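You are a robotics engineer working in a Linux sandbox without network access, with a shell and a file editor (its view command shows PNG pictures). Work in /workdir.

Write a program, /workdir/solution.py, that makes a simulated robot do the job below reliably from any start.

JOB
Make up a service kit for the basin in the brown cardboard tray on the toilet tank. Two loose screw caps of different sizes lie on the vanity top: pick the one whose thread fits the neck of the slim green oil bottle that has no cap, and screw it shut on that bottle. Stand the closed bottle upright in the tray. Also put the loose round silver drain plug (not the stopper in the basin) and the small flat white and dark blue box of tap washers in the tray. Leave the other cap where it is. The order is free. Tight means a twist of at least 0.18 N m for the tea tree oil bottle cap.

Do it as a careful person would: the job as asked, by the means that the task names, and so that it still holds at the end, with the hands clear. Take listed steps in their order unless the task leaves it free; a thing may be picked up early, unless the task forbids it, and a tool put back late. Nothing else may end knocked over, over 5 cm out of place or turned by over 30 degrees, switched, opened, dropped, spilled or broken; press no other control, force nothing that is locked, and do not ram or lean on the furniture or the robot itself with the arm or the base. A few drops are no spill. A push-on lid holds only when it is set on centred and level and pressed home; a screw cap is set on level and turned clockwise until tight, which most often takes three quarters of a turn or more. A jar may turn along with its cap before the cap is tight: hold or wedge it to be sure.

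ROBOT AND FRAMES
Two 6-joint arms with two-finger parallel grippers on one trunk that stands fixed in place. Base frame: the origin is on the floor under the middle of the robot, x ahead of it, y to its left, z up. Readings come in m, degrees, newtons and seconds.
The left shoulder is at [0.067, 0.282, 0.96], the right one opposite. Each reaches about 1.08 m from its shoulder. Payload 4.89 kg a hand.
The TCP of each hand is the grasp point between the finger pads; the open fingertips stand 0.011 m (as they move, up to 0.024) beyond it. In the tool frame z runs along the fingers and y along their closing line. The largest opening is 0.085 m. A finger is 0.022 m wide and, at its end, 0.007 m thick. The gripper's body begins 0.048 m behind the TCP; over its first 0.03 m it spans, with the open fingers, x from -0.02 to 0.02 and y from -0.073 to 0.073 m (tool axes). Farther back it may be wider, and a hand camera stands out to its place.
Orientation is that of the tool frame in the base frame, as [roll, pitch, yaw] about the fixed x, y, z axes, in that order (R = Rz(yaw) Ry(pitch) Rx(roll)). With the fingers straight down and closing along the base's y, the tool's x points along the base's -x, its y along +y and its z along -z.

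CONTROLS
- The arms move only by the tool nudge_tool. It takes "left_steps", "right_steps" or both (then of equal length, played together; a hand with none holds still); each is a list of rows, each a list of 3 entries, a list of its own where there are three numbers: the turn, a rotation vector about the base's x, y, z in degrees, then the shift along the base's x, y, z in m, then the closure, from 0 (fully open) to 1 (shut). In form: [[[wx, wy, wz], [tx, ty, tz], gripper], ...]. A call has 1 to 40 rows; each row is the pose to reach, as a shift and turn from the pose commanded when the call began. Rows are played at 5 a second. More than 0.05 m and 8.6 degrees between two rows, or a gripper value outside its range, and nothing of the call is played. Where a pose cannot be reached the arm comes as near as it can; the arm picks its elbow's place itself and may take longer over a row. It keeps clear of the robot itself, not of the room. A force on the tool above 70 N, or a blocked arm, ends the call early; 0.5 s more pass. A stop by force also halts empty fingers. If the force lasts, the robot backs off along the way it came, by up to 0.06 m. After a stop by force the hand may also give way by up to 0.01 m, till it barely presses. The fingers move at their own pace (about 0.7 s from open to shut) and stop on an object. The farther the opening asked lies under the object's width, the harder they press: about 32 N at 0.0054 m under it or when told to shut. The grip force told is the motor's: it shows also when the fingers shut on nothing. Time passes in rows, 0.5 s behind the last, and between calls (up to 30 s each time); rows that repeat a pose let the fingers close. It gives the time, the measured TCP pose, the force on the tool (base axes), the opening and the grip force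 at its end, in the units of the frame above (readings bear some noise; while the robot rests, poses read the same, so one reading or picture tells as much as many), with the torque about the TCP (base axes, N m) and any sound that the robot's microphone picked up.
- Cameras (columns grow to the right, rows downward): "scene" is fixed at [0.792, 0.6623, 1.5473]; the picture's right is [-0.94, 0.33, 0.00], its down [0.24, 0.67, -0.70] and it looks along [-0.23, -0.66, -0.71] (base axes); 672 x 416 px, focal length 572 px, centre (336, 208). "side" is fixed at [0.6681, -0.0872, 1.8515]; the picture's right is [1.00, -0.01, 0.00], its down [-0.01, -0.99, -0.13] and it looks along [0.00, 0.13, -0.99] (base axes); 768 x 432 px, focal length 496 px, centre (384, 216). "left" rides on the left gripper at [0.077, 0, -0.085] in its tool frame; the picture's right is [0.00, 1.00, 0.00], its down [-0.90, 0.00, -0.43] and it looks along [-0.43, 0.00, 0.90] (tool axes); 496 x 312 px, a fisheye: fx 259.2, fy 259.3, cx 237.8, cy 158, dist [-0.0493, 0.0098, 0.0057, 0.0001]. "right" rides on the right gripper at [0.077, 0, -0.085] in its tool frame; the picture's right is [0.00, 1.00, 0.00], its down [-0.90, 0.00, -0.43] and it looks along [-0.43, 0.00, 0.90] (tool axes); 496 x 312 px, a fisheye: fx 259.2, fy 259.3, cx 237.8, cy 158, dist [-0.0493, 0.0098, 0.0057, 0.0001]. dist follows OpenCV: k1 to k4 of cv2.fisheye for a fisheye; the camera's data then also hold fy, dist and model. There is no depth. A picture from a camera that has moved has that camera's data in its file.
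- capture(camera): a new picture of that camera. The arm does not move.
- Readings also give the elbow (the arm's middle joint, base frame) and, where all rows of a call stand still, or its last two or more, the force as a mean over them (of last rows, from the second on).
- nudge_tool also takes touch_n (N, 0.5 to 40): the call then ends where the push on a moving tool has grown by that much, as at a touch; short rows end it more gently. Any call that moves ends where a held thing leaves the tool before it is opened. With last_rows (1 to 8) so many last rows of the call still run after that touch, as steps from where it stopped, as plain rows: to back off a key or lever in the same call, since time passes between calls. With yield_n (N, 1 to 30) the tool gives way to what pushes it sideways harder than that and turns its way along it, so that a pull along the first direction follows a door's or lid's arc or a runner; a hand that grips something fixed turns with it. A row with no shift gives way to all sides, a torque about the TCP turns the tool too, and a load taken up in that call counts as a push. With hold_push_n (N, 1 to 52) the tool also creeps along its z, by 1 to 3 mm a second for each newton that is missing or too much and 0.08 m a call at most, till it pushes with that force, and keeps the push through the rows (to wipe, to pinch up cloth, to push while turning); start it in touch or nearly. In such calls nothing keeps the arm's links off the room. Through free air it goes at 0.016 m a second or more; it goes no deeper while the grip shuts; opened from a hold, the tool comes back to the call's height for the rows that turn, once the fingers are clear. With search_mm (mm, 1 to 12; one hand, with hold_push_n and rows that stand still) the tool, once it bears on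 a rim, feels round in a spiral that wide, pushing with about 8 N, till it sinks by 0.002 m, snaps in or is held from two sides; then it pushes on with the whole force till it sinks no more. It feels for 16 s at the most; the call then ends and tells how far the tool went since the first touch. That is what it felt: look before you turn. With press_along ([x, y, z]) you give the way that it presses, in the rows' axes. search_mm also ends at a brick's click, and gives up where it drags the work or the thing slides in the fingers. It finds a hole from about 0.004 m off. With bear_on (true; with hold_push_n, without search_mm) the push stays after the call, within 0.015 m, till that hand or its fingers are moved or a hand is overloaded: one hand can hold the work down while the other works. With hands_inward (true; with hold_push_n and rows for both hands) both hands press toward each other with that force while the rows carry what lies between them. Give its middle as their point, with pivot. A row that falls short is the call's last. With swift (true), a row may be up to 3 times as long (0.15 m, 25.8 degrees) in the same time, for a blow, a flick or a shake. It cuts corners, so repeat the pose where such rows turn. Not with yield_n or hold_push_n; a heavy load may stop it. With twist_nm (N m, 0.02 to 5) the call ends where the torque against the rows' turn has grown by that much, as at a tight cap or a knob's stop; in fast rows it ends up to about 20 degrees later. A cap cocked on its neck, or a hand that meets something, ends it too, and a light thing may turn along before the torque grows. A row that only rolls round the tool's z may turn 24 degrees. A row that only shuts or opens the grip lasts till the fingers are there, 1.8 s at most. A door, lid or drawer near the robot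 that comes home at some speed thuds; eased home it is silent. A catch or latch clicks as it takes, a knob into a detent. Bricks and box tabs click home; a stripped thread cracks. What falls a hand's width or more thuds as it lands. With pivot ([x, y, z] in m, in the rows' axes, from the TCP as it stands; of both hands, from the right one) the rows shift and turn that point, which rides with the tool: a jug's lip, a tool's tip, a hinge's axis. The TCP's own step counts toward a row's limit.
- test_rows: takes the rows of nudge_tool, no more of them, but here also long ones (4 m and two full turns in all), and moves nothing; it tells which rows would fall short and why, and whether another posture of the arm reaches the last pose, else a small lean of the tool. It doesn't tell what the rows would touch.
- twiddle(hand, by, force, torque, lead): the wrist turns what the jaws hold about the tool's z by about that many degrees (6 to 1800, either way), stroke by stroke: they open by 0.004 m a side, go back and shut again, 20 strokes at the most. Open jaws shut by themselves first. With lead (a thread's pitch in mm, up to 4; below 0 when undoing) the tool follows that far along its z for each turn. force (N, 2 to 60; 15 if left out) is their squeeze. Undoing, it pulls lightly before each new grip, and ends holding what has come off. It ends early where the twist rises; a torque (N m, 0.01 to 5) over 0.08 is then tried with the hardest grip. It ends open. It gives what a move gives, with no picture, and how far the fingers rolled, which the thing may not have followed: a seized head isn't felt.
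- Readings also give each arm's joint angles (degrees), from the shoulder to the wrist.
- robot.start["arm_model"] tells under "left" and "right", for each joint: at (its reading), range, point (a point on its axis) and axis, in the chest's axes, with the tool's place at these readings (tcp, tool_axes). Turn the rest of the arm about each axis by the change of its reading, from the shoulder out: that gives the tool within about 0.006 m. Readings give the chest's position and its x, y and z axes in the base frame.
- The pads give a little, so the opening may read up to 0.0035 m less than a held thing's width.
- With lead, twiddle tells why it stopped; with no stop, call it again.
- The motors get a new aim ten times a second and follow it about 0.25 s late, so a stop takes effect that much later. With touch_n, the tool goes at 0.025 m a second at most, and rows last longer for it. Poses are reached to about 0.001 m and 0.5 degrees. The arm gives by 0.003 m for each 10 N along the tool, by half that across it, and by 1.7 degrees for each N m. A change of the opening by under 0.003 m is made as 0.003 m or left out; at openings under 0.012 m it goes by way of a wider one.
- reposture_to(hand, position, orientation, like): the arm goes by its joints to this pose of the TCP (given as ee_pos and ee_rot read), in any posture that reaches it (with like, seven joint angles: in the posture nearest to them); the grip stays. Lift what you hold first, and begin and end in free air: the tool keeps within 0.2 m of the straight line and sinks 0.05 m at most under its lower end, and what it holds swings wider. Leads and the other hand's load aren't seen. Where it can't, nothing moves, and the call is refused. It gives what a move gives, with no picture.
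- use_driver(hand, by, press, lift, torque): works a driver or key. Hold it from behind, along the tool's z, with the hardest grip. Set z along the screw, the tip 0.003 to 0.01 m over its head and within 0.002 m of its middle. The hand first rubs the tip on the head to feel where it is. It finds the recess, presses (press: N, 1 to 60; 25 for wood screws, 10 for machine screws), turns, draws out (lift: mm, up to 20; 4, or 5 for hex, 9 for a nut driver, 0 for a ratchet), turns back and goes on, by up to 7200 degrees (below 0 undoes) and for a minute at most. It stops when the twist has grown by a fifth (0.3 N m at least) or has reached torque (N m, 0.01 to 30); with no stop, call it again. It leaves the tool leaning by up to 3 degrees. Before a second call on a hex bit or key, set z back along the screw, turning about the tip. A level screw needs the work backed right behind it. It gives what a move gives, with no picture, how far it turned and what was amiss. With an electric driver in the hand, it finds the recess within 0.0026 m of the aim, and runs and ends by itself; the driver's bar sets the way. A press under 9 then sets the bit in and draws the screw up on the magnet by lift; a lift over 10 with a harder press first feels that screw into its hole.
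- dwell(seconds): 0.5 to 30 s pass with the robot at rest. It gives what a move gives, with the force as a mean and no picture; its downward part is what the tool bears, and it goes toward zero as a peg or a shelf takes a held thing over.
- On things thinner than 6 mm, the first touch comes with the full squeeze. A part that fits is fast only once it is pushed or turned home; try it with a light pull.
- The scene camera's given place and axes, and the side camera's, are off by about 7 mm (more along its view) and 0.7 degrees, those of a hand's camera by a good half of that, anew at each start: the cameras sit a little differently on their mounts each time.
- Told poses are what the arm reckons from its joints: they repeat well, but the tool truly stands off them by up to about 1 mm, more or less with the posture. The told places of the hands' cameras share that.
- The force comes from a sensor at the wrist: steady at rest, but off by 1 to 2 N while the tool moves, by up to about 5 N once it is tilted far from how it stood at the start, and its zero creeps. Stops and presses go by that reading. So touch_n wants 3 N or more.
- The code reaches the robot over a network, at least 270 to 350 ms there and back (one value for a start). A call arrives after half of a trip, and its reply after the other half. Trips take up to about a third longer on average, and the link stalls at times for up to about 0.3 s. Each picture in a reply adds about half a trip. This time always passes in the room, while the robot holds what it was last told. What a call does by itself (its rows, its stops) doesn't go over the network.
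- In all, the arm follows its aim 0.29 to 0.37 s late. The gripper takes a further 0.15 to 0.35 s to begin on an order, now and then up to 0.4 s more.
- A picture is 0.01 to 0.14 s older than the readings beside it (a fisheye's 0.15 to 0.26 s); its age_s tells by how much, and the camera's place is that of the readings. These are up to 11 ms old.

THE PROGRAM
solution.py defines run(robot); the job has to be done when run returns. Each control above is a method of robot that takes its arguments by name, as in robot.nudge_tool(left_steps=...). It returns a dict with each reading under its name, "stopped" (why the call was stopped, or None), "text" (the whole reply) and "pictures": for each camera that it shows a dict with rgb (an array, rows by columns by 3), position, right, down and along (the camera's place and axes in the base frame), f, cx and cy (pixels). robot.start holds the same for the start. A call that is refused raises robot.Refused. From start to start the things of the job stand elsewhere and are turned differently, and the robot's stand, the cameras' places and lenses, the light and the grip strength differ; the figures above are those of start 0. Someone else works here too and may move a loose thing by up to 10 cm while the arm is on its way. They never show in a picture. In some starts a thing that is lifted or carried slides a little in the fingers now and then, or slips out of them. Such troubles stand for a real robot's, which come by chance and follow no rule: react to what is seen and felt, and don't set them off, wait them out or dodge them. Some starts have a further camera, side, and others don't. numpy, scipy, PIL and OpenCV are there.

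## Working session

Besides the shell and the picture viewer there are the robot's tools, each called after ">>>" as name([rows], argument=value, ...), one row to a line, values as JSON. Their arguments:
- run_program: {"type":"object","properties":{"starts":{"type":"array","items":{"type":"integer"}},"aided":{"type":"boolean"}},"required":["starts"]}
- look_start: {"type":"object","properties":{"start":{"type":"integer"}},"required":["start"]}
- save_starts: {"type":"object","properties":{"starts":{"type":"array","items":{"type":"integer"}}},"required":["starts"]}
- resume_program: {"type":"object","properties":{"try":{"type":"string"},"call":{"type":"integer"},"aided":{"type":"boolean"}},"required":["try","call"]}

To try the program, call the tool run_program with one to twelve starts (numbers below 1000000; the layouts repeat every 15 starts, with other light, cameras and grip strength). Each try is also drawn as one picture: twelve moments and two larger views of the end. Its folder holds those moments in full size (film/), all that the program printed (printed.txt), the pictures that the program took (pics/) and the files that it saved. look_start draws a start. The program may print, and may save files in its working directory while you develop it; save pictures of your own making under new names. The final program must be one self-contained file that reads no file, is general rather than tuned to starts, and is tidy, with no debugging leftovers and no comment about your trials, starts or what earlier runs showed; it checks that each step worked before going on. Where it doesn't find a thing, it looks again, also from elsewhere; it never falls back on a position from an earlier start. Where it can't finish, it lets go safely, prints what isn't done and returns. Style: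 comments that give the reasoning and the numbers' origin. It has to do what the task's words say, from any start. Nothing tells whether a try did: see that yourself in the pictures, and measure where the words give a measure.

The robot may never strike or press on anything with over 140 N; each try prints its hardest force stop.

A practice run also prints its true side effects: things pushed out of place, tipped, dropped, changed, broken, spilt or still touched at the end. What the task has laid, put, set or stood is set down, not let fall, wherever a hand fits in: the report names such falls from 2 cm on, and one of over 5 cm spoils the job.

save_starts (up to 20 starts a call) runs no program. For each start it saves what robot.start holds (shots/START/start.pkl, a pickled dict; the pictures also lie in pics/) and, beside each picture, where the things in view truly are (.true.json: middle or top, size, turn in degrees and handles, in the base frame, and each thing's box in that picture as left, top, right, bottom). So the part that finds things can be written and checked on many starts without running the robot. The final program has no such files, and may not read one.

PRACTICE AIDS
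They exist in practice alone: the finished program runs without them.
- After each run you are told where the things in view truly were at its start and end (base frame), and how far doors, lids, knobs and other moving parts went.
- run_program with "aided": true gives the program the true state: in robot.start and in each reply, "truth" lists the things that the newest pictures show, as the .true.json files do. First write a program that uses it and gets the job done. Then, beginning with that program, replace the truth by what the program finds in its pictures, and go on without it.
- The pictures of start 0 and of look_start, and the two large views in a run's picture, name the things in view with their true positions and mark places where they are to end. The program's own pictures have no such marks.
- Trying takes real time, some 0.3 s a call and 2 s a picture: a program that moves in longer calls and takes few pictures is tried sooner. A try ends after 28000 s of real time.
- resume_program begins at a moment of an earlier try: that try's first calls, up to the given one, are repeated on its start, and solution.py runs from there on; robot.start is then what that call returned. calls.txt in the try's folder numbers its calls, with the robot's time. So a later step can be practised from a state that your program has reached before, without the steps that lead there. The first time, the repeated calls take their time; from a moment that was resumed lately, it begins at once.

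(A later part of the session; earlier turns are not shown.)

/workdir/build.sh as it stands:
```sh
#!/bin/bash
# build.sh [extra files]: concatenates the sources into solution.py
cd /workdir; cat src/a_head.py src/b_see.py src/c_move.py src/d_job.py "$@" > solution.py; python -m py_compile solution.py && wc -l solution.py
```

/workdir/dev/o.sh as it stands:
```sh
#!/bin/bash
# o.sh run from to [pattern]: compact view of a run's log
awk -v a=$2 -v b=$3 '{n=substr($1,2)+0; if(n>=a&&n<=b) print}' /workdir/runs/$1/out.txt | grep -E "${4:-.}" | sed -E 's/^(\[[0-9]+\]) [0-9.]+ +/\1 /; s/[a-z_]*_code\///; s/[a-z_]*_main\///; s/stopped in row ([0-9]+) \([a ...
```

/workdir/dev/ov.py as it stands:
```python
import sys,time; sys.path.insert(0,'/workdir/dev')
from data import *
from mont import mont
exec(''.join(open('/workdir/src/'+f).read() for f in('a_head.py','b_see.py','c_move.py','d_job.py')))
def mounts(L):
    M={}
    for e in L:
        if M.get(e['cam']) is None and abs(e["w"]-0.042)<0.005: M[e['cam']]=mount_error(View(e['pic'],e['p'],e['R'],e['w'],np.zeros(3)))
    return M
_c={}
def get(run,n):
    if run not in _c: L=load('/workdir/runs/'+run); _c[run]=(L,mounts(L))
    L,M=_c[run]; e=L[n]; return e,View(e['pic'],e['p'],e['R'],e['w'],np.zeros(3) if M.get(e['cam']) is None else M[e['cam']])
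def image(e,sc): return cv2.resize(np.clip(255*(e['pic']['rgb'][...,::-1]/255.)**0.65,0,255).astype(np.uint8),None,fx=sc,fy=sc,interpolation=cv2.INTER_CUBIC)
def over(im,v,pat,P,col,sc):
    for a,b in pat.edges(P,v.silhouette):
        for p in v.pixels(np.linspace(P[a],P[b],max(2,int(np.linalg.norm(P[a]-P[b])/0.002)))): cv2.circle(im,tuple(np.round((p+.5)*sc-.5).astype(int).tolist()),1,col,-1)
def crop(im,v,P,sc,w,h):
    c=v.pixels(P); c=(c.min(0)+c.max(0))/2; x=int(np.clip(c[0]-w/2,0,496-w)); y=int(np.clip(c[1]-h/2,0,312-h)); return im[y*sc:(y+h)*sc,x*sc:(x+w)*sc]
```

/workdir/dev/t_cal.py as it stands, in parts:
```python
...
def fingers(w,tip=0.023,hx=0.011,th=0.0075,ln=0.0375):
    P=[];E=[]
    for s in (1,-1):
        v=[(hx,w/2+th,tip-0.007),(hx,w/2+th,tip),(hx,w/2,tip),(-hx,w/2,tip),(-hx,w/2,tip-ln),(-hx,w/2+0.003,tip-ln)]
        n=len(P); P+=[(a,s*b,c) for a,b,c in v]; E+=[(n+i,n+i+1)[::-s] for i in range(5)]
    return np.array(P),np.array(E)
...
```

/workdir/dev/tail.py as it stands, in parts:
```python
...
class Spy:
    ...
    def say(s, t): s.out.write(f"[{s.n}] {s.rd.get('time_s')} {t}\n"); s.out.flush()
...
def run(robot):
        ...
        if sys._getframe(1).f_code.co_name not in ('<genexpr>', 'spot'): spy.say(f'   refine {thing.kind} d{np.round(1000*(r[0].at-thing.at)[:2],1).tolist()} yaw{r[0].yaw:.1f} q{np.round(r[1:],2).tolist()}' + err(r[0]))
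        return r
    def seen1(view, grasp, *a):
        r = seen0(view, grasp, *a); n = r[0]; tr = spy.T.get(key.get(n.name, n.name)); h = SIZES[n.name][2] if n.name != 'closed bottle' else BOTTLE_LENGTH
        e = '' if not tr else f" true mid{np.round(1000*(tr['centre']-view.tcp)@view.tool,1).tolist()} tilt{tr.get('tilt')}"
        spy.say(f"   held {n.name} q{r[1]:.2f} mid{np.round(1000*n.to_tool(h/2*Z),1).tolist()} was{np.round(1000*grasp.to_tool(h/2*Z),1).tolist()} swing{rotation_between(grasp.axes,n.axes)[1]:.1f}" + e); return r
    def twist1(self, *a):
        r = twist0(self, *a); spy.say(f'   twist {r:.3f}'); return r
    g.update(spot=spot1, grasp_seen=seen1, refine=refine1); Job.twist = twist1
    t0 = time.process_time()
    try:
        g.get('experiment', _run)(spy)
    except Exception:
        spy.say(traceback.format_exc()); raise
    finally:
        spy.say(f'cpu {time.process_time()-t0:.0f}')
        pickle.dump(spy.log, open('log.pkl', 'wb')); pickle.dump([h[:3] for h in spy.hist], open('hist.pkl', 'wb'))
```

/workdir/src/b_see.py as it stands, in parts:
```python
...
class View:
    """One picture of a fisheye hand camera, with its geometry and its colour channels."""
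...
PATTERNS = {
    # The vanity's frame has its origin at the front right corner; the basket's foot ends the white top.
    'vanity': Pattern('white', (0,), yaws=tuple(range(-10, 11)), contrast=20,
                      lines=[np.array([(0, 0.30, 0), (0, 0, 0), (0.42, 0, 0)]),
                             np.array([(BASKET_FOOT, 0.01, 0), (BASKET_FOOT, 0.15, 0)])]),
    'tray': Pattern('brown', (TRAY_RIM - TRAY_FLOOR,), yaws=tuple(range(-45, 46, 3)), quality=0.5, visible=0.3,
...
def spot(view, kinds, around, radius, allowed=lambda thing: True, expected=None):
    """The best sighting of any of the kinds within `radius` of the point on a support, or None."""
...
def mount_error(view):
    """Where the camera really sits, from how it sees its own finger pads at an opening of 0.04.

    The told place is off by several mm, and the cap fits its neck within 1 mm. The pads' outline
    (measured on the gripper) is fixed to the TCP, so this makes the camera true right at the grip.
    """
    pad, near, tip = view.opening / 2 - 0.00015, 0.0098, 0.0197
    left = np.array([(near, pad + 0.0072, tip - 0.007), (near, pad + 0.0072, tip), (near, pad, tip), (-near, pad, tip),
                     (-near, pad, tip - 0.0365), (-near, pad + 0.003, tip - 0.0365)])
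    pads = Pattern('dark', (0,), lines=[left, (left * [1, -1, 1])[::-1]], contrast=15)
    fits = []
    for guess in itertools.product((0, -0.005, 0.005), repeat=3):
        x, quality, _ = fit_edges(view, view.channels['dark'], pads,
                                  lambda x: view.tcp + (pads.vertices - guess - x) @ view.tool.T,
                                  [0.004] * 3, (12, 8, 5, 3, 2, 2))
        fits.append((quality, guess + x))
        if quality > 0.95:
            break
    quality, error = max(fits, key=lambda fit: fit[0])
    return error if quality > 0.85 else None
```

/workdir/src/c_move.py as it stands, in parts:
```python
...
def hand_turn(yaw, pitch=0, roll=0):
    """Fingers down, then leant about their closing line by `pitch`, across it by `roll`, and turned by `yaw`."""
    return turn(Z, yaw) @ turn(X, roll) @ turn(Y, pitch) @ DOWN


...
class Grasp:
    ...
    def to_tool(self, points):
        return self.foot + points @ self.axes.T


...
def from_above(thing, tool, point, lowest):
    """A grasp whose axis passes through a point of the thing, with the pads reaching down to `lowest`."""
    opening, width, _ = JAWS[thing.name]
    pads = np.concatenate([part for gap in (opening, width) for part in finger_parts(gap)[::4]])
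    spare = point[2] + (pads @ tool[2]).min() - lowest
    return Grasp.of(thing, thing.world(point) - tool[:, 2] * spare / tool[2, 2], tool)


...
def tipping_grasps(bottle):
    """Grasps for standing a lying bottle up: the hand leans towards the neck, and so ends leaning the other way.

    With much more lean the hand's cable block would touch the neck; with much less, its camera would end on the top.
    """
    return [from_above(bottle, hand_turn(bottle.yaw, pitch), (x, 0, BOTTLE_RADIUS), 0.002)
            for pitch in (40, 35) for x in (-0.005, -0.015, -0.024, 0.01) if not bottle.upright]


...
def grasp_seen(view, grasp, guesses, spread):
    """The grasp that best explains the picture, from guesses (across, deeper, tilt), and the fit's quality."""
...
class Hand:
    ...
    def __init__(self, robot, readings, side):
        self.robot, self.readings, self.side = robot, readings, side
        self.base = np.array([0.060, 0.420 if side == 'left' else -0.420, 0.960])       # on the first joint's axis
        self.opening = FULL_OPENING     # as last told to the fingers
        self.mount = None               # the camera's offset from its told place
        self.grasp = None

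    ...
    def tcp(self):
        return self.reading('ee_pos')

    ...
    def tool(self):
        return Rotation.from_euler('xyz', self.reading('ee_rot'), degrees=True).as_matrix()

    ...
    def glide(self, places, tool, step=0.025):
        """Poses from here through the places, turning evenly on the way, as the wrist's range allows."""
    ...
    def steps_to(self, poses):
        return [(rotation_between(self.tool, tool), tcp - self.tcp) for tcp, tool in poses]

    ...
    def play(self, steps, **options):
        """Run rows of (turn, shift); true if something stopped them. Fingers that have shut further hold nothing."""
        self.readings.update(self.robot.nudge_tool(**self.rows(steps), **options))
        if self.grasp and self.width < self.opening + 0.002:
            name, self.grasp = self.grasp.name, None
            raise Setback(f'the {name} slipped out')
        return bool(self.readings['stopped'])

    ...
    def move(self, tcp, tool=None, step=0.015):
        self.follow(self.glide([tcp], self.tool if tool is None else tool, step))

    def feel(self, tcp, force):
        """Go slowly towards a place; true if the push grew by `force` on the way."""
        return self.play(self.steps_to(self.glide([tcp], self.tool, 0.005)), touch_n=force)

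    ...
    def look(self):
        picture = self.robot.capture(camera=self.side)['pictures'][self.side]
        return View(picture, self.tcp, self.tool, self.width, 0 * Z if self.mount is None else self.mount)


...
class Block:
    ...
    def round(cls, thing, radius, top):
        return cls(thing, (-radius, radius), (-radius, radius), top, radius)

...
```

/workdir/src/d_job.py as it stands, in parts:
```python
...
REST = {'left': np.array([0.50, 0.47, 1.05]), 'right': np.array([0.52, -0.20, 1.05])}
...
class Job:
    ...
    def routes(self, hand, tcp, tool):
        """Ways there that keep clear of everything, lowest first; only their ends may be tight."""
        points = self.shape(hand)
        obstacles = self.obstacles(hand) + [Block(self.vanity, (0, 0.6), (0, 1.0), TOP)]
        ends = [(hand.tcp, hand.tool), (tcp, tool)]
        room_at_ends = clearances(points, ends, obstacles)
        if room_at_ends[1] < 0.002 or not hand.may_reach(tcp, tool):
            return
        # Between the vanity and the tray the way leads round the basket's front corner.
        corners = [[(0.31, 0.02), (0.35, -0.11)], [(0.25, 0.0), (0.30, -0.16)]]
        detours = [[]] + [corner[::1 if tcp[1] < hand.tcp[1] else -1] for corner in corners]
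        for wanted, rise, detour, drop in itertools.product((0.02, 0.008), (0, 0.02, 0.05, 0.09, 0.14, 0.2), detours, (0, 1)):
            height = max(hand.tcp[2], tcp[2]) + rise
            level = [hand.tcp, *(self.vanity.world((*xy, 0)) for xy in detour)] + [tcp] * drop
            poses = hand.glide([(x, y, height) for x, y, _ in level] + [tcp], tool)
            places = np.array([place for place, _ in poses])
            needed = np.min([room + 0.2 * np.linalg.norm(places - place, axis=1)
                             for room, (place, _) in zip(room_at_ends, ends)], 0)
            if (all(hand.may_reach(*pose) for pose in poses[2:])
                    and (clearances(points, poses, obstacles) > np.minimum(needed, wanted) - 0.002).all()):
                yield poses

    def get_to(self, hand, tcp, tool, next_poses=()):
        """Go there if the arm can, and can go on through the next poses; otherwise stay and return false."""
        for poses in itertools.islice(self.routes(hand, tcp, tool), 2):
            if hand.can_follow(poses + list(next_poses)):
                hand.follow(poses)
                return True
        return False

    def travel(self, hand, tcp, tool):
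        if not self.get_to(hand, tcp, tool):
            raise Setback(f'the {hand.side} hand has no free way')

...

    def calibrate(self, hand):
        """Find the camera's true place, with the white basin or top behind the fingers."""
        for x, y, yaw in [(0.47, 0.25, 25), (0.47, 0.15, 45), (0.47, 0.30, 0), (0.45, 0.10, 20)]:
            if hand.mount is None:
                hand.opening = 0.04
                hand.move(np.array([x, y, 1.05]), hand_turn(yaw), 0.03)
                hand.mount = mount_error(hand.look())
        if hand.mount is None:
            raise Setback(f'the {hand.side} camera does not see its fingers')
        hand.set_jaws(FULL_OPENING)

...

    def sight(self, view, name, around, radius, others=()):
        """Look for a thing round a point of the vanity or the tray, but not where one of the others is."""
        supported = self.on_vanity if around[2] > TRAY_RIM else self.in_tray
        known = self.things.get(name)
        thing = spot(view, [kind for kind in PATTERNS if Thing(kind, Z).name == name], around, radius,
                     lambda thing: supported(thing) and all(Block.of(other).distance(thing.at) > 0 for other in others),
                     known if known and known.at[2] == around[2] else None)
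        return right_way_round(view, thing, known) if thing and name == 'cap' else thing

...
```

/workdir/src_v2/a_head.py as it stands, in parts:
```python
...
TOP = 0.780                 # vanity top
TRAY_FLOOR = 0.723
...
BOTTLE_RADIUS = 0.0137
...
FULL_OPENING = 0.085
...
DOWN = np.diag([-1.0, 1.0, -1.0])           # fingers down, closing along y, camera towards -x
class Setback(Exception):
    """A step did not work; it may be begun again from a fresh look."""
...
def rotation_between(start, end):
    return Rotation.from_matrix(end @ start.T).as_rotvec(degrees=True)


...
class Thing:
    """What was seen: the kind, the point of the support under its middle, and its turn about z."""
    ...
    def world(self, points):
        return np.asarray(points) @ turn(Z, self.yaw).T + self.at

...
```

View /workdir/dev/v.png

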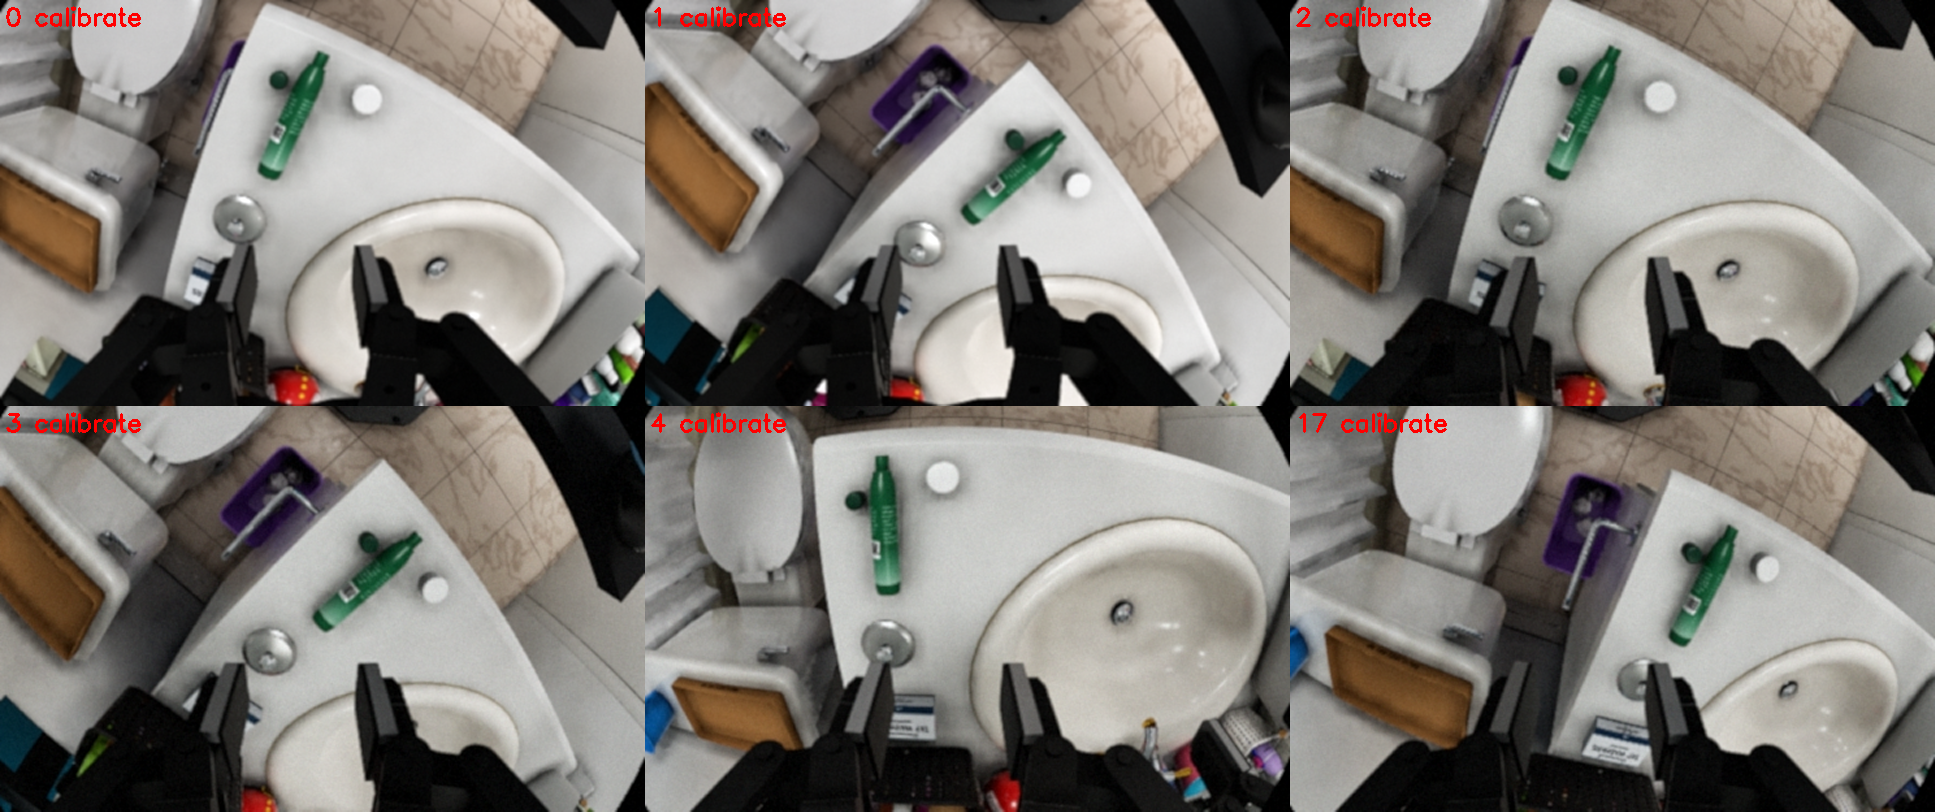

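```bash
cd /workdir; cat > dev/ed.py <<'E'
def sub(f,a,b):
    s=open(f).read(); assert s.count(a)==1,(f,a,s.count(a)); open(f,'w').write(s.replace(a,b))
def between(f,a,b,new):
    s=open(f).read(); i=s.index(a); j=s.index(b,i); open(f,'w').write(s[:i]+new+s[j:])
A,B,C,D=('/workdir/src/'+n for n in('a_head.py','b_see.py','c_move.py','d_job.py'))
E
cd dev; python - <<'E'
from ed import *
sub(B,'''    """Where the camera really sits, from how it sees its own finger pads at an opening of 0.04.
''','''    """Where the camera really sits, from how it sees its own finger pads at an opening of 0.04; and the fit's quality.
''')
sub(B,"""        fits.append((quality, guess + x))
        if quality > 0.95:
            break
    quality, error = max(fits, key=lambda fit: fit[0])
    return error if quality > 0.85 else None""","""        fits.append((guess + x, quality))
        if quality > 0.95:
            break
    return max(fits, key=lambda fit: fit[1])""")
between(D,"    def calibrate(","    def sight(",'''    def find_vanity(self):
        """At the height at which the hands begin, the way is free of all furniture."""
        for x, y in [(0.47, 0.15), (0.42, 0.08), (0.50, 0.22)]:
            self.right.move(np.array([x, y, 1.05]), DOWN, 0.03)
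            vanity = spot(self.right.look(), ['vanity'], np.array([x - 0.08, y - 0.05, TOP]), 0.14)
            if vanity:
                return vanity
        raise Setback('the vanity is not to be seen')

    def calibrate(self, hand):
        """Find the camera's true place, with the white basin behind the fingers."""
        hand.opening, fits = 0.04, []
        for x, y, yaw in [(0.08, 0.17, 55), (0.06, 0.16, 75), (0.14, 0.14, 75), (0.06, 0.12, 45)]:
            if self.get_to(hand, self.vanity.world((x, y, 0.18)), hand_turn(yaw)):
                fits.append(mount_error(hand.look(0 * Z)))
                if fits[-1][1] > 0.85:
                    break
        error, quality = max(fits, key=lambda fit: fit[1], default=(None, 0))
        if quality < 0.6:
            raise Setback(f'the {hand.side} camera does not see its fingers')
        hand.mount, hand.opening = error, FULL_OPENING

    def get_bearings(self):
        """Find the vanity, roughly at first and again with the camera made true, and then the tray."""
        self.left.move(REST['left'], DOWN, 0.03)
        self.vanity = self.find_vanity()
        self.calibrate(self.right)
        self.vanity = self.find_vanity()
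        for x, y in [(0.34, -0.30), (0.30, -0.22), (0.30, -0.38)]:
            if not self.tray:
                self.travel(self.right, self.vanity.world((x, y, 0.20)), DOWN)
                self.tray = spot(self.right.look(), ['tray'], self.vanity.world((x + 0.12, y, TRAY_FLOOR - TOP)), 0.12)
        if not self.tray:
            raise Setback('the tray is not to be seen')
        self.calibrate(self.left)

''')
sub(D,"fits.append(mount_error(hand.look(0 * Z)))","fits.append(mount_error(hand.look()))")
sub(D,"        hand.opening, fits = 0.04, []\n","        hand.mount, hand.opening, fits = 0 * Z, 0.04, []\n")
sub(C,"self.mount = None               #","self.mount = 0 * Z              #")
sub(C,"0 * Z if self.mount is None else self.mount)","self.mount)")
sub(D,"(0, 0.02, 0.05, 0.09, 0.14, 0.2), detours","(0, 0.02, 0.05, 0.09, 0.14, 0.22), detours")
sub(D,"""            height = max(hand.tcp[2], tcp[2]) + rise
""","")
sub(D,"[(x, y, height) for x, y, _ in level]","[(x, y, hand.tcp[2] + rise) for x, y, _ in level]")
sub(C,"""        return self.play(self.steps_to(self.glide([tcp], self.tool, 0.005)), touch_n=force)""",
"""        step = max(0.005, np.linalg.norm(tcp - self.tcp) / 30)
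        return self.play(self.steps_to(self.glide([tcp], self.tool, step)), touch_n=force)""")
s=open('tail.py').read()
s=s.replace("    g.update(spot=spot1,","    mount0 = mount_error\n    def mount1(v):\n        r = mount0(v); spy.say(f'   mount {np.round(1000*r[0],1).tolist()} q{r[1]:.2f}'); return r\n    g.update(mount_error=mount1, spot=spot1,")
open('tail.py','w').write(s)
s=open('ov.py').read()
s=s.replace("if M.get(e['cam']) is None and abs(e[\"w\"]-0.042)<0.005: M[e['cam']]=mount_error(View(e['pic'],e['p'],e['R'],e['w'],np.zeros(3)))","if M.get(e['cam']) is None and abs(e[\"w\"]-0.042)<0.005:\n            m,q=mount_error(View(e['pic'],e['p'],e['R'],e['w'],np.zeros(3))); M[e['cam']]=m if q>0.85 else None")
open('ov.py','w').write(s)
E
cd ..; ./build.sh dev/tail.py;  W=210 dev/o.sh 021_start12 125 175 '^\[[0-9]+\] [0-9.]+ (l|r|test|PRINT| +held| +spot)' | head -44
```

```text
1486 solution.py
[126] l tle/stand_bottle/take/set_jaws n1  p[0.4699,0.229,0.8073] r[180.0,-40.2,0.4] w0.028 F[-2.0,-0.5,-1.1] Tz0.04 j-170.2 
[127] l hold_bottle/stand_bottle/lift n4  p[0.469,0.2291,0.8372] r[180.0,-40.2,0.4] w0.028 F[-1.7,-0.4,-2.5] Tz0.02 j-170.2 
[129] l hold_bottle/stand_bottle n24  p[0.5179,0.2696,0.8373] r[179.7,-40.3,166.6] w0.028 F[-1.2,1.6,0.4] Tz0.1 j-6.4 
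[130] l hold_bottle/stand_bottle n15  p[0.5208,0.2697,0.8522] r[179.4,50.2,179.7] w0.028 F[-2.3,-0.5,-2.9] Tz0.05 j2.2 
[131] held bottle q0.77 mid[-16.8,-0.0,1.9] was[-18.4,-0.0,2.5] swing-4.8 true mid[-18.9,0.3,2.7] tilt1
[132] l d_bottle/stand_bottle/set_down n1  p[0.523,0.2703,0.852] r[-179.7,45.1,-179.5] w0.028 F[-1.7,-0.5,-2.5] Tz0.04 j2.5 
[133] l tle/stand_bottle/set_down/feel n9 ['touch_n'] p[0.5238,0.2701,0.8418] r[-179.7,45.2,-179.5] w0.028 F[-1.4,-0.5,-1.0] Tz0.04 j2.5 STOP5 touch
[134] l ttle/set_down/release/set_jaws n1  p[0.5236,0.2701,0.8418] r[-179.7,45.2,-179.5] w0.0347 F[-2.0,-0.3,-1.6] Tz0.03 j2.5 
[135] l ttle/set_down/release/set_jaws n1  p[0.5236,0.2701,0.8417] r[-179.7,45.2,-179.5] w0.0458 F[-1.9,-0.1,-1.5] Tz0.01 j2.5 
[136] l /stand_bottle/set_down/release n4  p[0.4906,0.2701,0.8731] r[-179.7,45.2,-179.5] w0.0458 F[-1.9,-0.2,-2.3] Tz0.01 j2.8 
[137] spot lying bottle: bottle [0.5332,0.2708,0.78] -1 q[0.82,0.95] err[1.2,-0.2]
[139] l ld_bottle/take/approach/get_to n24  p[0.5482,0.3245,0.883] r[-154.0,-70.9,-129.4] w0.0458 F[-3.1,2.0,1.5] Tz0.46 j10.8 
[140] l ld_bottle/take/approach/get_to n2  p[0.5471,0.3241,0.8622] r[179.4,-80.0,-104.5] w0.0458 F[-3.4,2.7,1.8] Tz0.55 j10.9 
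[141] spot lying bottle: bottle [0.5318,0.2715,0.78] -3 q[0.78,1.0] err[-0.2,0.5]
[142] l hold_bottle/take n1  p[0.5442,0.3161,0.8598] r[179.8,-79.9,-104.9] w0.0458 F[-3.0,3.1,1.4] Tz0.5 j11.1 
[143] l hold_bottle/take/feel n8 ['touch_n'] p[0.5348,0.2816,0.8535] r[179.9,-79.9,-104.9] w0.0458 F[-3.5,2.3,1.6] Tz0.53 j12.2 
[145] l hold_bottle/take/set_jaws n1  p[0.5347,0.2816,0.8535] r[179.6,-79.9,-104.6] w0.0269 F[-3.5,2.6,1.5] Tz0.53 j12.3 
[146] r take/set_jaws n1  p[0.5203,-0.1998,1.0499] r[-179.8,0.1,-179.7] w0.0409 F[0.3,-0.3,0.4] Tz0.01 j10.1 
[148] r take/approach/get_to n19  p[0.4294,0.2006,0.8523] r[-179.9,0.2,-131.5] w0.0409 F[0.2,-0.4,0.8] Tz0.01 j0.0 
[149] spot cap: cap [0.4305,0.1997,0.78] 0 q[1.0,1.0] err[0.5,-0.3]
[150] r take n1  p[0.431,0.2,0.8448] r[179.9,-0.4,-131.5] w0.0409 F[-0.1,-0.6,0.9] Tz0.01 j-0.1 
[151] r take/feel n8 ['touch_n'] p[0.4307,0.1991,0.8079] r[179.9,-0.5,-131.5] w0.0403 F[-0.2,-0.2,0.5] Tz0.02 j-0.1 
[153] r take/set_jaws n1  p[0.4308,0.1991,0.8081] r[179.9,-0.4,-131.5] w0.0203 F[-0.2,-0.5,0.4] Tz0.02 j-0.1 
[154] r lift n4  p[0.4307,0.1992,0.838] r[179.9,-0.4,-131.5] w0.0203 F[-0.5,0.0,-0.2] Tz-0.01 j-0.1 
[156] r seat_cap/travel/get_to n22  p[0.4614,0.2073,0.9731] r[179.9,0.3,-33.4] w0.0 F[-0.1,-0.4,-0.3] Tz0.0 j-99.7 STOP15 the held thing left the tool
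[156] PRINT Setback: the cap slipped out.
[158] r let_go/rest/get_to n21  p[0.52,-0.2001,1.0501] r[179.9,0.0,179.8] w0.0 F[0.0,0.1,0.5] Tz0.02 j10.4 
[159] l let_go/release/set_jaws n1  p[0.5348,0.2817,0.8535] r[179.7,-79.9,-104.7] w0.0339 F[-3.0,2.9,1.3] Tz0.49 j12.3 
[160] l let_go/release/set_jaws n1  p[0.5348,0.2817,0.8535] r[179.7,-79.9,-104.7] w0.0458 F[-3.2,2.5,1.6] Tz0.5 j12.3 
[161] l let_go/release n4  p[0.5457,0.3243,0.8619] r[179.6,-79.9,-104.6] w0.0458 F[-3.2,2.0,1.3] Tz0.49 j10.9 
[163] l let_go/rest/get_to n23  p[0.5006,0.4701,1.0497] r[180.0,0.1,180.0] w0.0458 F[-0.9,-0.1,-0.1] Tz0.0 j-24.1 
[165] r ready_cap/is_free/find/get_to n17  p[0.4753,0.2098,1.0204] r[-180.0,0.2,-170.1] w0.0847 F[0.4,-0.2,0.5] Tz0.01 j36.6 
[166] spot lying bottle: bottle [0.5318,0.2713,0.78] -0 q[0.71,1.0] err[-0.2,0.3]
[166] spot wide cap: wide cap [0.409,0.2906,0.78] 0 q[1.0,1.0] err[-1.0,0.6]
[166] spot cap: lying cap [0.3886,0.236,0.78] -13 q[0.98,1.0] err[-1.4,-0.0]
[168] r y_cap/is_free/<genexpr>/get_to n8  p[0.3886,0.2353,0.8692] r[-179.7,-0.1,-179.7] w0.0847 F[0.0,0.5,1.0] Tz0.02 j52.6 
[169] spot cap: lying cap [0.3905,0.2352,0.78] -12 q[0.81,1.0] err[0.5,-0.8]
[170] r ready_cap/take/set_jaws n1  p[0.3889,0.2354,0.8693] r[-179.7,-0.1,-179.6] w0.0403 F[0.1,0.6,0.4] Tz0.02 j52.5 
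[172] r ready_cap/take/approach/get_to n24  p[0.4215,0.2291,0.8493] r[164.8,25.0,-44.4] w0.0403 F[0.6,-0.8,0.0] Tz-0.07 j-99.8 
[173] r ready_cap/take/approach/get_to n5  p[0.4282,0.2269,0.8445] r[179.8,34.7,-12.2] w0.0403 F[1.1,-0.8,0.6] Tz-0.08 j-132.1 
[174] spot cap: lying cap [0.3885,0.2359,0.78] -12 q[0.95,1.0] err[-1.5,-0.1]
[175] r ready_cap/take n1  p[0.4209,0.2296,0.8382] r[179.7,35.1,-11.8] w0.0403 F[1.8,-0.7,0.7] Tz-0.05 j-132.3 
```

```bash
cd /workdir; W=200 dev/o.sh 021_start12 176 206 '^\[[0-9]+\] [0-9.]+ (l|r|test|PRINT| +held| +spot)' | head -26; grep -h "held" runs/021_start{10,2}/out.txt runs/020*/out.txt runs/017*/out.txt| cut -c1-150; grep -h twist runs/021*/out.txt | grep -v "r " | cut -c1-40 | tr '\n' ' '
```

```text
[176] r ready_cap/take/feel n8 ['touch_n'] p[0.4012,0.2335,0.8075] r[179.7,35.1,-11.8] w0.0403 F[2.0,-0.9,0.5] Tz-0.06 j-131.0 
[178] r ready_cap/take/set_jaws n1  p[0.4013,0.2335,0.8075] r[179.7,35.1,-11.8] w0.0206 F[2.4,-1.0,0.2] Tz-0.06 j-131.0 
[179] r ready_cap/lift n4  p[0.4011,0.2332,0.838] r[179.7,35.1,-11.8] w0.0206 F[1.8,-1.4,-0.4] Tz-0.14 j-131.0 
[180] test right hand would fall short: row 11,12 (row 11: joint 6 at its end (1 is at the shoulder); short by 0.024 m and 126.0 degrees; another posture of the arm reach
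[181] test right hand would fall short: row 11,12 (row 11: joint 6 at its end (1 is at the shoulder); short by 0.009 m and 119.0 degrees; another posture of the arm reach
[182] test right hand would fall short: row 11,12,13,14,15 (row 11: joint 6 at its end (1 is at the shoulder); short by 0.002 m and 123.0 degrees; another posture of t
[183] test right hand would fall short: row 11,12,13,14,15 (row 11: joint 6 at its end (1 is at the shoulder); short by 0.002 m and 123.0 degrees; another posture of t
[185] r ut_aside/bring/approach/get_to n13  p[0.4406,0.2298,0.8368] r[-179.8,-40.0,-0.1] w0.0206 F[-0.7,0.3,0.4] Tz0.03 j-127.4 
[186] r dy_cap/put_aside/set_down/feel n12 ['touch_n'] p[0.442,0.2292,0.8078] r[-179.8,-40.0,-0.1] w0.0206 F[0.6,0.3,1.7] Tz0.05 j-127.6 STOP8 touch
[187] r side/set_down/release/set_jaws n1  p[0.4419,0.2291,0.8077] r[-179.8,-39.9,-0.1] w0.028 F[0.3,0.2,0.7] Tz0.04 j-127.5 
[188] r side/set_down/release/set_jaws n1  p[0.4419,0.2292,0.8077] r[-179.8,-40.0,-0.1] w0.0399 F[0.1,0.1,0.7] Tz0.05 j-127.6 
[189] r cap/put_aside/set_down/release n4  p[0.4129,0.2293,0.8423] r[-179.8,-40.0,0.0] w0.0399 F[0.3,0.1,0.3] Tz0.03 j-125.2 
[190] spot cap: cap [0.4534,0.2295,0.78] 0 q[0.93,1.0] err[0.4,0.5]
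[191] PRINT Setback: the rows must be a list of 1 to 40 entries.
[192] PRINT While letting go: the rows must be a list of 1 to 40 entries.
[193] PRINT While letting go: the rows must be a list of 1 to 40 entries.
[194] PRINT While letting go: the rows must be a list of 1 to 40 entries.
[195] PRINT Setback: the rows must be a list of 1 to 40 entries.
[196] PRINT While letting go: the rows must be a list of 1 to 40 entries.
[197] PRINT While letting go: the rows must be a list of 1 to 40 entries.
[198] PRINT While letting go: the rows must be a list of 1 to 40 entries.
[199] PRINT Setback: the rows must be a list of 1 to 40 entries.
[200] PRINT While letting go: the rows must be a list of 1 to 40 entries.
[201] PRINT While letting go: the rows must be a list of 1 to 40 entries.
[202] PRINT While letting go: the rows must be a list of 1 to 40 entries.
[203] PRINT Setback: the rows must be a list of 1 to 40 entries.
[73] 134.3    held bottle q0.74 mid[-18.9, -0.0, 4.8] was[-18.4, -0.0, 2.5] swing4.9 true mid[-18.9, 0.2, 4.0] tilt4
[99] 179.0    held cap q0.77 mid[0.0, 0.0, 18.3] was[0.0, 0.0, 18.0] swing0.0 true mid[1.0, 0.1, 18.5] tilt0
[103] 187.3 r seat_cap n2 ['hold_push_n', 'search_mm'] p[0.5811, 0.272, 0.941] r[179.7, -0.1, 14.3] w0.0198 F[-0.5, 0.1, 0.3] Tz-0.01 j-150.1 stopped 
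[142] 245.9    held closed bottle q0.70 mid[0.2, -0.6, 83.2] was[0.0, -0.6, 85.6] swing-0.5 true mid[-0.9, 0.0, 86.0] tilt1
[75] 138.0    held bottle q0.98 mid[-17.6, 0.0, 0.9] was[-18.4, 0.0, 2.5] swing0.9 true mid[-18.2, -0.2, 2.8] tilt0
[101] 181.3    held cap q0.67 mid[-0.0, 0.0, 17.8] was[0.0, 0.0, 18.0] swing-0.0 true mid[1.0, 0.2, 18.3] tilt1
[105] 191.7 r seat_cap n2 ['hold_push_n', 'search_mm'] p[0.5382, 0.1673, 0.9414] r[-179.8, -0.1, 10.5] w0.0196 F[0.8, 0.8, 0.4] Tz0.0 j-149.9 stopped 
[144] 249.9    held closed bottle q0.75 mid[-0.0, 0.3, 84.4] was[-0.5, 0.3, 86.0] swing0.1 true mid[-0.1, -0.4, 85.8] tilt0
[284] 268.9    held bottle q0.55 mid[-0.3, 0.0, 12.0] was[-0.0, 0.0, 14.1] swing2.0 true mid[1.5, -0.2, 13.7] tilt90
[310] 319.0    held bottle q0.50 mid[-8.7, 0.0, 13.7] was[-11.8, 0.0, 16.1] swing2.5 true mid[-9.5, 0.5, 15.3] tilt90
[332] 358.0    held bottle q0.48 mid[-20.6, 0.0, 16.5] was[-23.6, 0.0, 18.2] swing1.3 true mid[-23.2, 0.2, 17.5] tilt1
[363] 415.7    held cap q0.77 mid[0.0, 0.0, 17.3] was[0.0, 0.0, 18.0] swing0.0 true mid[-0.2, 0.1, 17.1] tilt0
[391] 463.0    held closed bottle q0.73 mid[0.4, 0.1, 83.0] was[-0.1, 0.1, 84.8] swing-0.7 true mid[-0.7, -0.8, 84.9] tilt1
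[84] 146.0 r hold_bottle/stand_bottle/lift n4  p[0.5145, 0.1305, 0.8376] r[179.9, 24.6, 179.7] w0.0 F[0.8, -0.5, 1.0] Tz0.03 j42.9 stopped in row 4 (r
[103] 181.0    held bottle q0.51 mid[14.1, 0.0, 9.8] was[10.9, 0.0, 11.1] swing-2.5 true mid[11.9, -0.4, 11.3] tilt2
[130] 232.5    held cap q0.24 mid[-0.0, 0.0, 12.2] was[0.0, 0.0, 18.0] swing-0.0 true mid[-0.9, 0.1, -26.7] tilt1
[65] 126.3 l hold_bottle/lift n5  p[0.561, 0.1909, 0.8521] r[-179.8, 10.2, -173.9] w0.0 F[0.2, 0.4, 0.1] Tz-0.02 j17.6 stopped in row 5 (left hand): t
[80] 156.6    held bottle q0.66 mid[0.1, -0.0, 11.6] was[-0.0, -0.0, 14.1] swing1.5 true mid[3.6, 0.5, 12.3] tilt0
[103] 198.0    held cap q0.80 mid[-0.1, 0.0, 18.1] was[0.0, 0.0, 18.0] swing-0.0 true mid[-0.1, 0.2, 18.3] tilt0
[136] 270.5    held closed bottle q0.70 mid[0.2, -0.7, 82.9] was[0.3, -0.7, 85.9] swing-1.5 true mid[-1.6, 0.1, 86.1] tilt2
[72] 158.8 l hold_bottle/put/approach n23  p[0.5731, 0.1403, 0.9126] r[-155.4, -68.2, -130.6] w0.0 F[-2.5, -0.7, 1.7] Tz0.39 j30.5 stopped in row 21 (
[78] 156.9    held bottle q0.80 mid[11.2, 0.0, 8.6] was[11.8, 0.0, 12.0] swing0.6 true mid[11.8, 0.1, 11.4] tilt0
[101] 197.0    held cap q0.91 mid[0.0, 0.0, 18.0] was[0.0, 0.0, 18.0] swing0.0 true mid[0.0, 0.2, 18.4] tilt0
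[134] 269.4    held closed bottle q0.66 mid[-1.4, -0.9, 85.7] was[0.6, -0.9, 85.8] swing-0.9 true mid[-2.6, -0.5, 85.4] tilt2
[106] 191.2    twist -0.007 [110] 202.9    twist -0.143 [114] 208.1    twist 0.160 [118] 213.2    twist 0.200 [122] 218.2    twist 0.237 [126] 223.3    twist 0.243 [130] 228.4    twist 0.247 [134] 233.5    twist 0.290 [108] 195.6    twist -0.007 [112] 207.2    twist -0.120 [116] 212.3    twist 0.147 [120] 217.3    twist 0.177 [124] 222.3    twist 0.207 [128] 227.4    twist 0.243 [132] 232.4    twist 0.250 [136] 237.5    twist 0.277 
```

```bash
cd /workdir/dev; grep -h -B1 "held bottle" ../runs/021_start{10,12,2}/out.txt | grep pic | cut -c1-40; cat > t_tmp.py <<'E'
from ov import *
np.set_printoptions(precision=1,suppress=True,linewidth=170)
import re
ims=[]
for run in('021_start10','021_start12','021_start2'):
    txt=open(f'../runs/{run}/out.txt').read(); n=int(re.search(r'pic#(\d+)[^\n]*\n[^\n]*held bottle',txt).group(1))
    e,v=get(run,n); b=Thing('lying bottle',np.array([.5,.2,TOP]),180)
    g=from_above(b,hand_turn(180,40),(-.015,0,BOTTLE_RADIUS),0.002); down=-g.axes[:,2]
    for s in(0,.012):
      print(run,s,[ (t,round(q,2),rotation_between(g.axes,r.axes)[1].round(1).item()) for t in(0,8,-8,14,-14) for r,q in [grasp_seen(v,g,[np.array([s*down[0],s*down[2],t])],[.004,.004,3])]])
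    im=image(e,2); P=PATTERNS['bottle']; over(im,v,P,v.tcp+g.to_tool(P.vertices)@v.tool.T,(0,0,255),2); ims.append(im[:,300:700])
cv2.imwrite('v.png',np.hstack(ims))
E
python t_tmp.py
```

```text
[73] 134.3 pic#17 left d_bottle/stand_bo
[131] 222.6 pic#43 left d_bottle/stand_b
[75] 138.0 pic#17 left d_bottle/stand_bo
021_start10 0 [(0, np.float64(0.38), -2.2), (8, np.float64(0.46), 4.7), (-8, np.float64(0.59), -5.0), (14, np.float64(0.45), 7.3), (-14, np.float64(0.58), -8.5)]
021_start10 0.012 [(0, np.float64(0.34), -1.3), (8, np.float64(0.35), 3.5), (-8, np.float64(0.36), -7.2), (14, np.float64(0.4), 8.0), (-14, np.float64(0.35), -10.3)]
021_start12 0 [(0, np.float64(0.76), -5.2), (8, np.float64(0.7), -2.3), (-8, np.float64(0.72), -6.5), (14, np.float64(0.42), 5.2), (-14, np.float64(0.72), -7.5)]
021_start12 0.012 [(0, np.float64(0.51), -5.3), (8, np.float64(0.4), 3.0), (-8, np.float64(0.48), -7.8), (14, np.float64(0.37), 5.9), (-14, np.float64(0.39), -12.4)]
021_start2 0 [(0, np.float64(0.94), -1.3), (8, np.float64(0.65), 1.4), (-8, np.float64(0.94), -2.3), (14, np.float64(0.52), 5.3), (-14, np.float64(0.95), -3.2)]
021_start2 0.012 [(0, np.float64(0.53), -1.9), (8, np.float64(0.54), -0.2), (-8, np.float64(0.54), -6.0), (14, np.float64(0.42), 5.3), (-14, np.float64(0.52), -8.8)]
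```

View /workdir/dev/v.png

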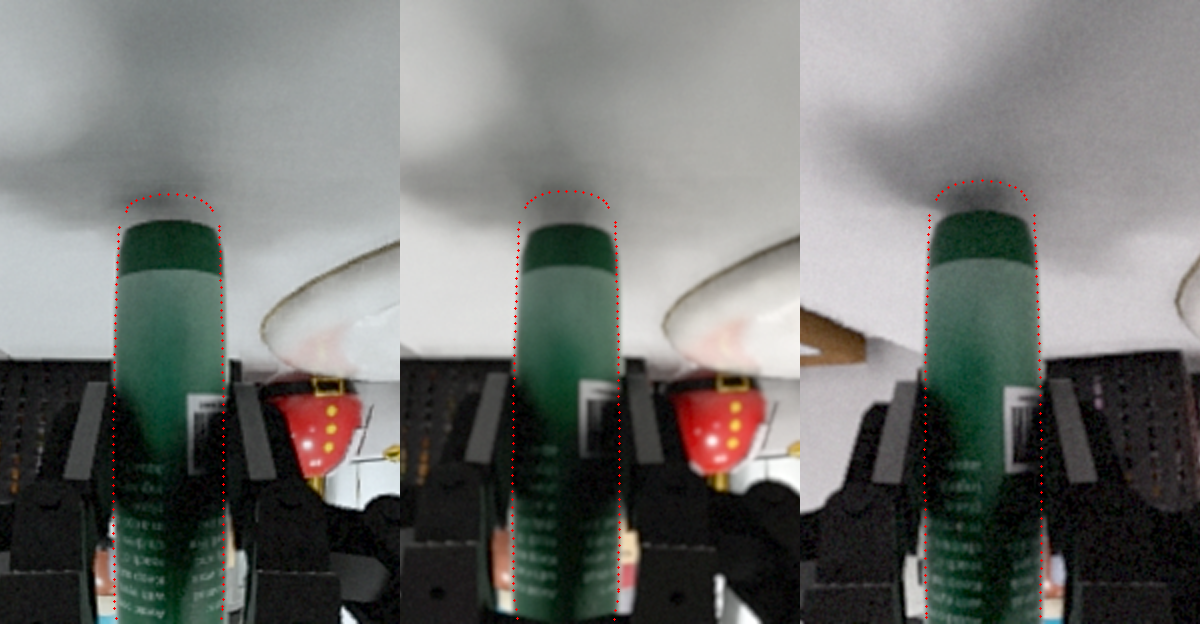

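```bash
cd /workdir/dev; python - <<'E'
from ed import *
sub(C,"for pitch in (40, 35) for x in (-0.005, -0.015, -0.024, 0.01) if","for x in (-0.015, -0.024, 0.0) for pitch in (40, 35) if")
sub(C,"""with much less, its camera would end on the top.
""","""with much less, its camera would end on the top.
    The first station is the centre of mass, about which the bottle has no cause to swing.
""")
E
cd ..; ./build.sh dev/tail.py
```

```text
1487 solution.py
```

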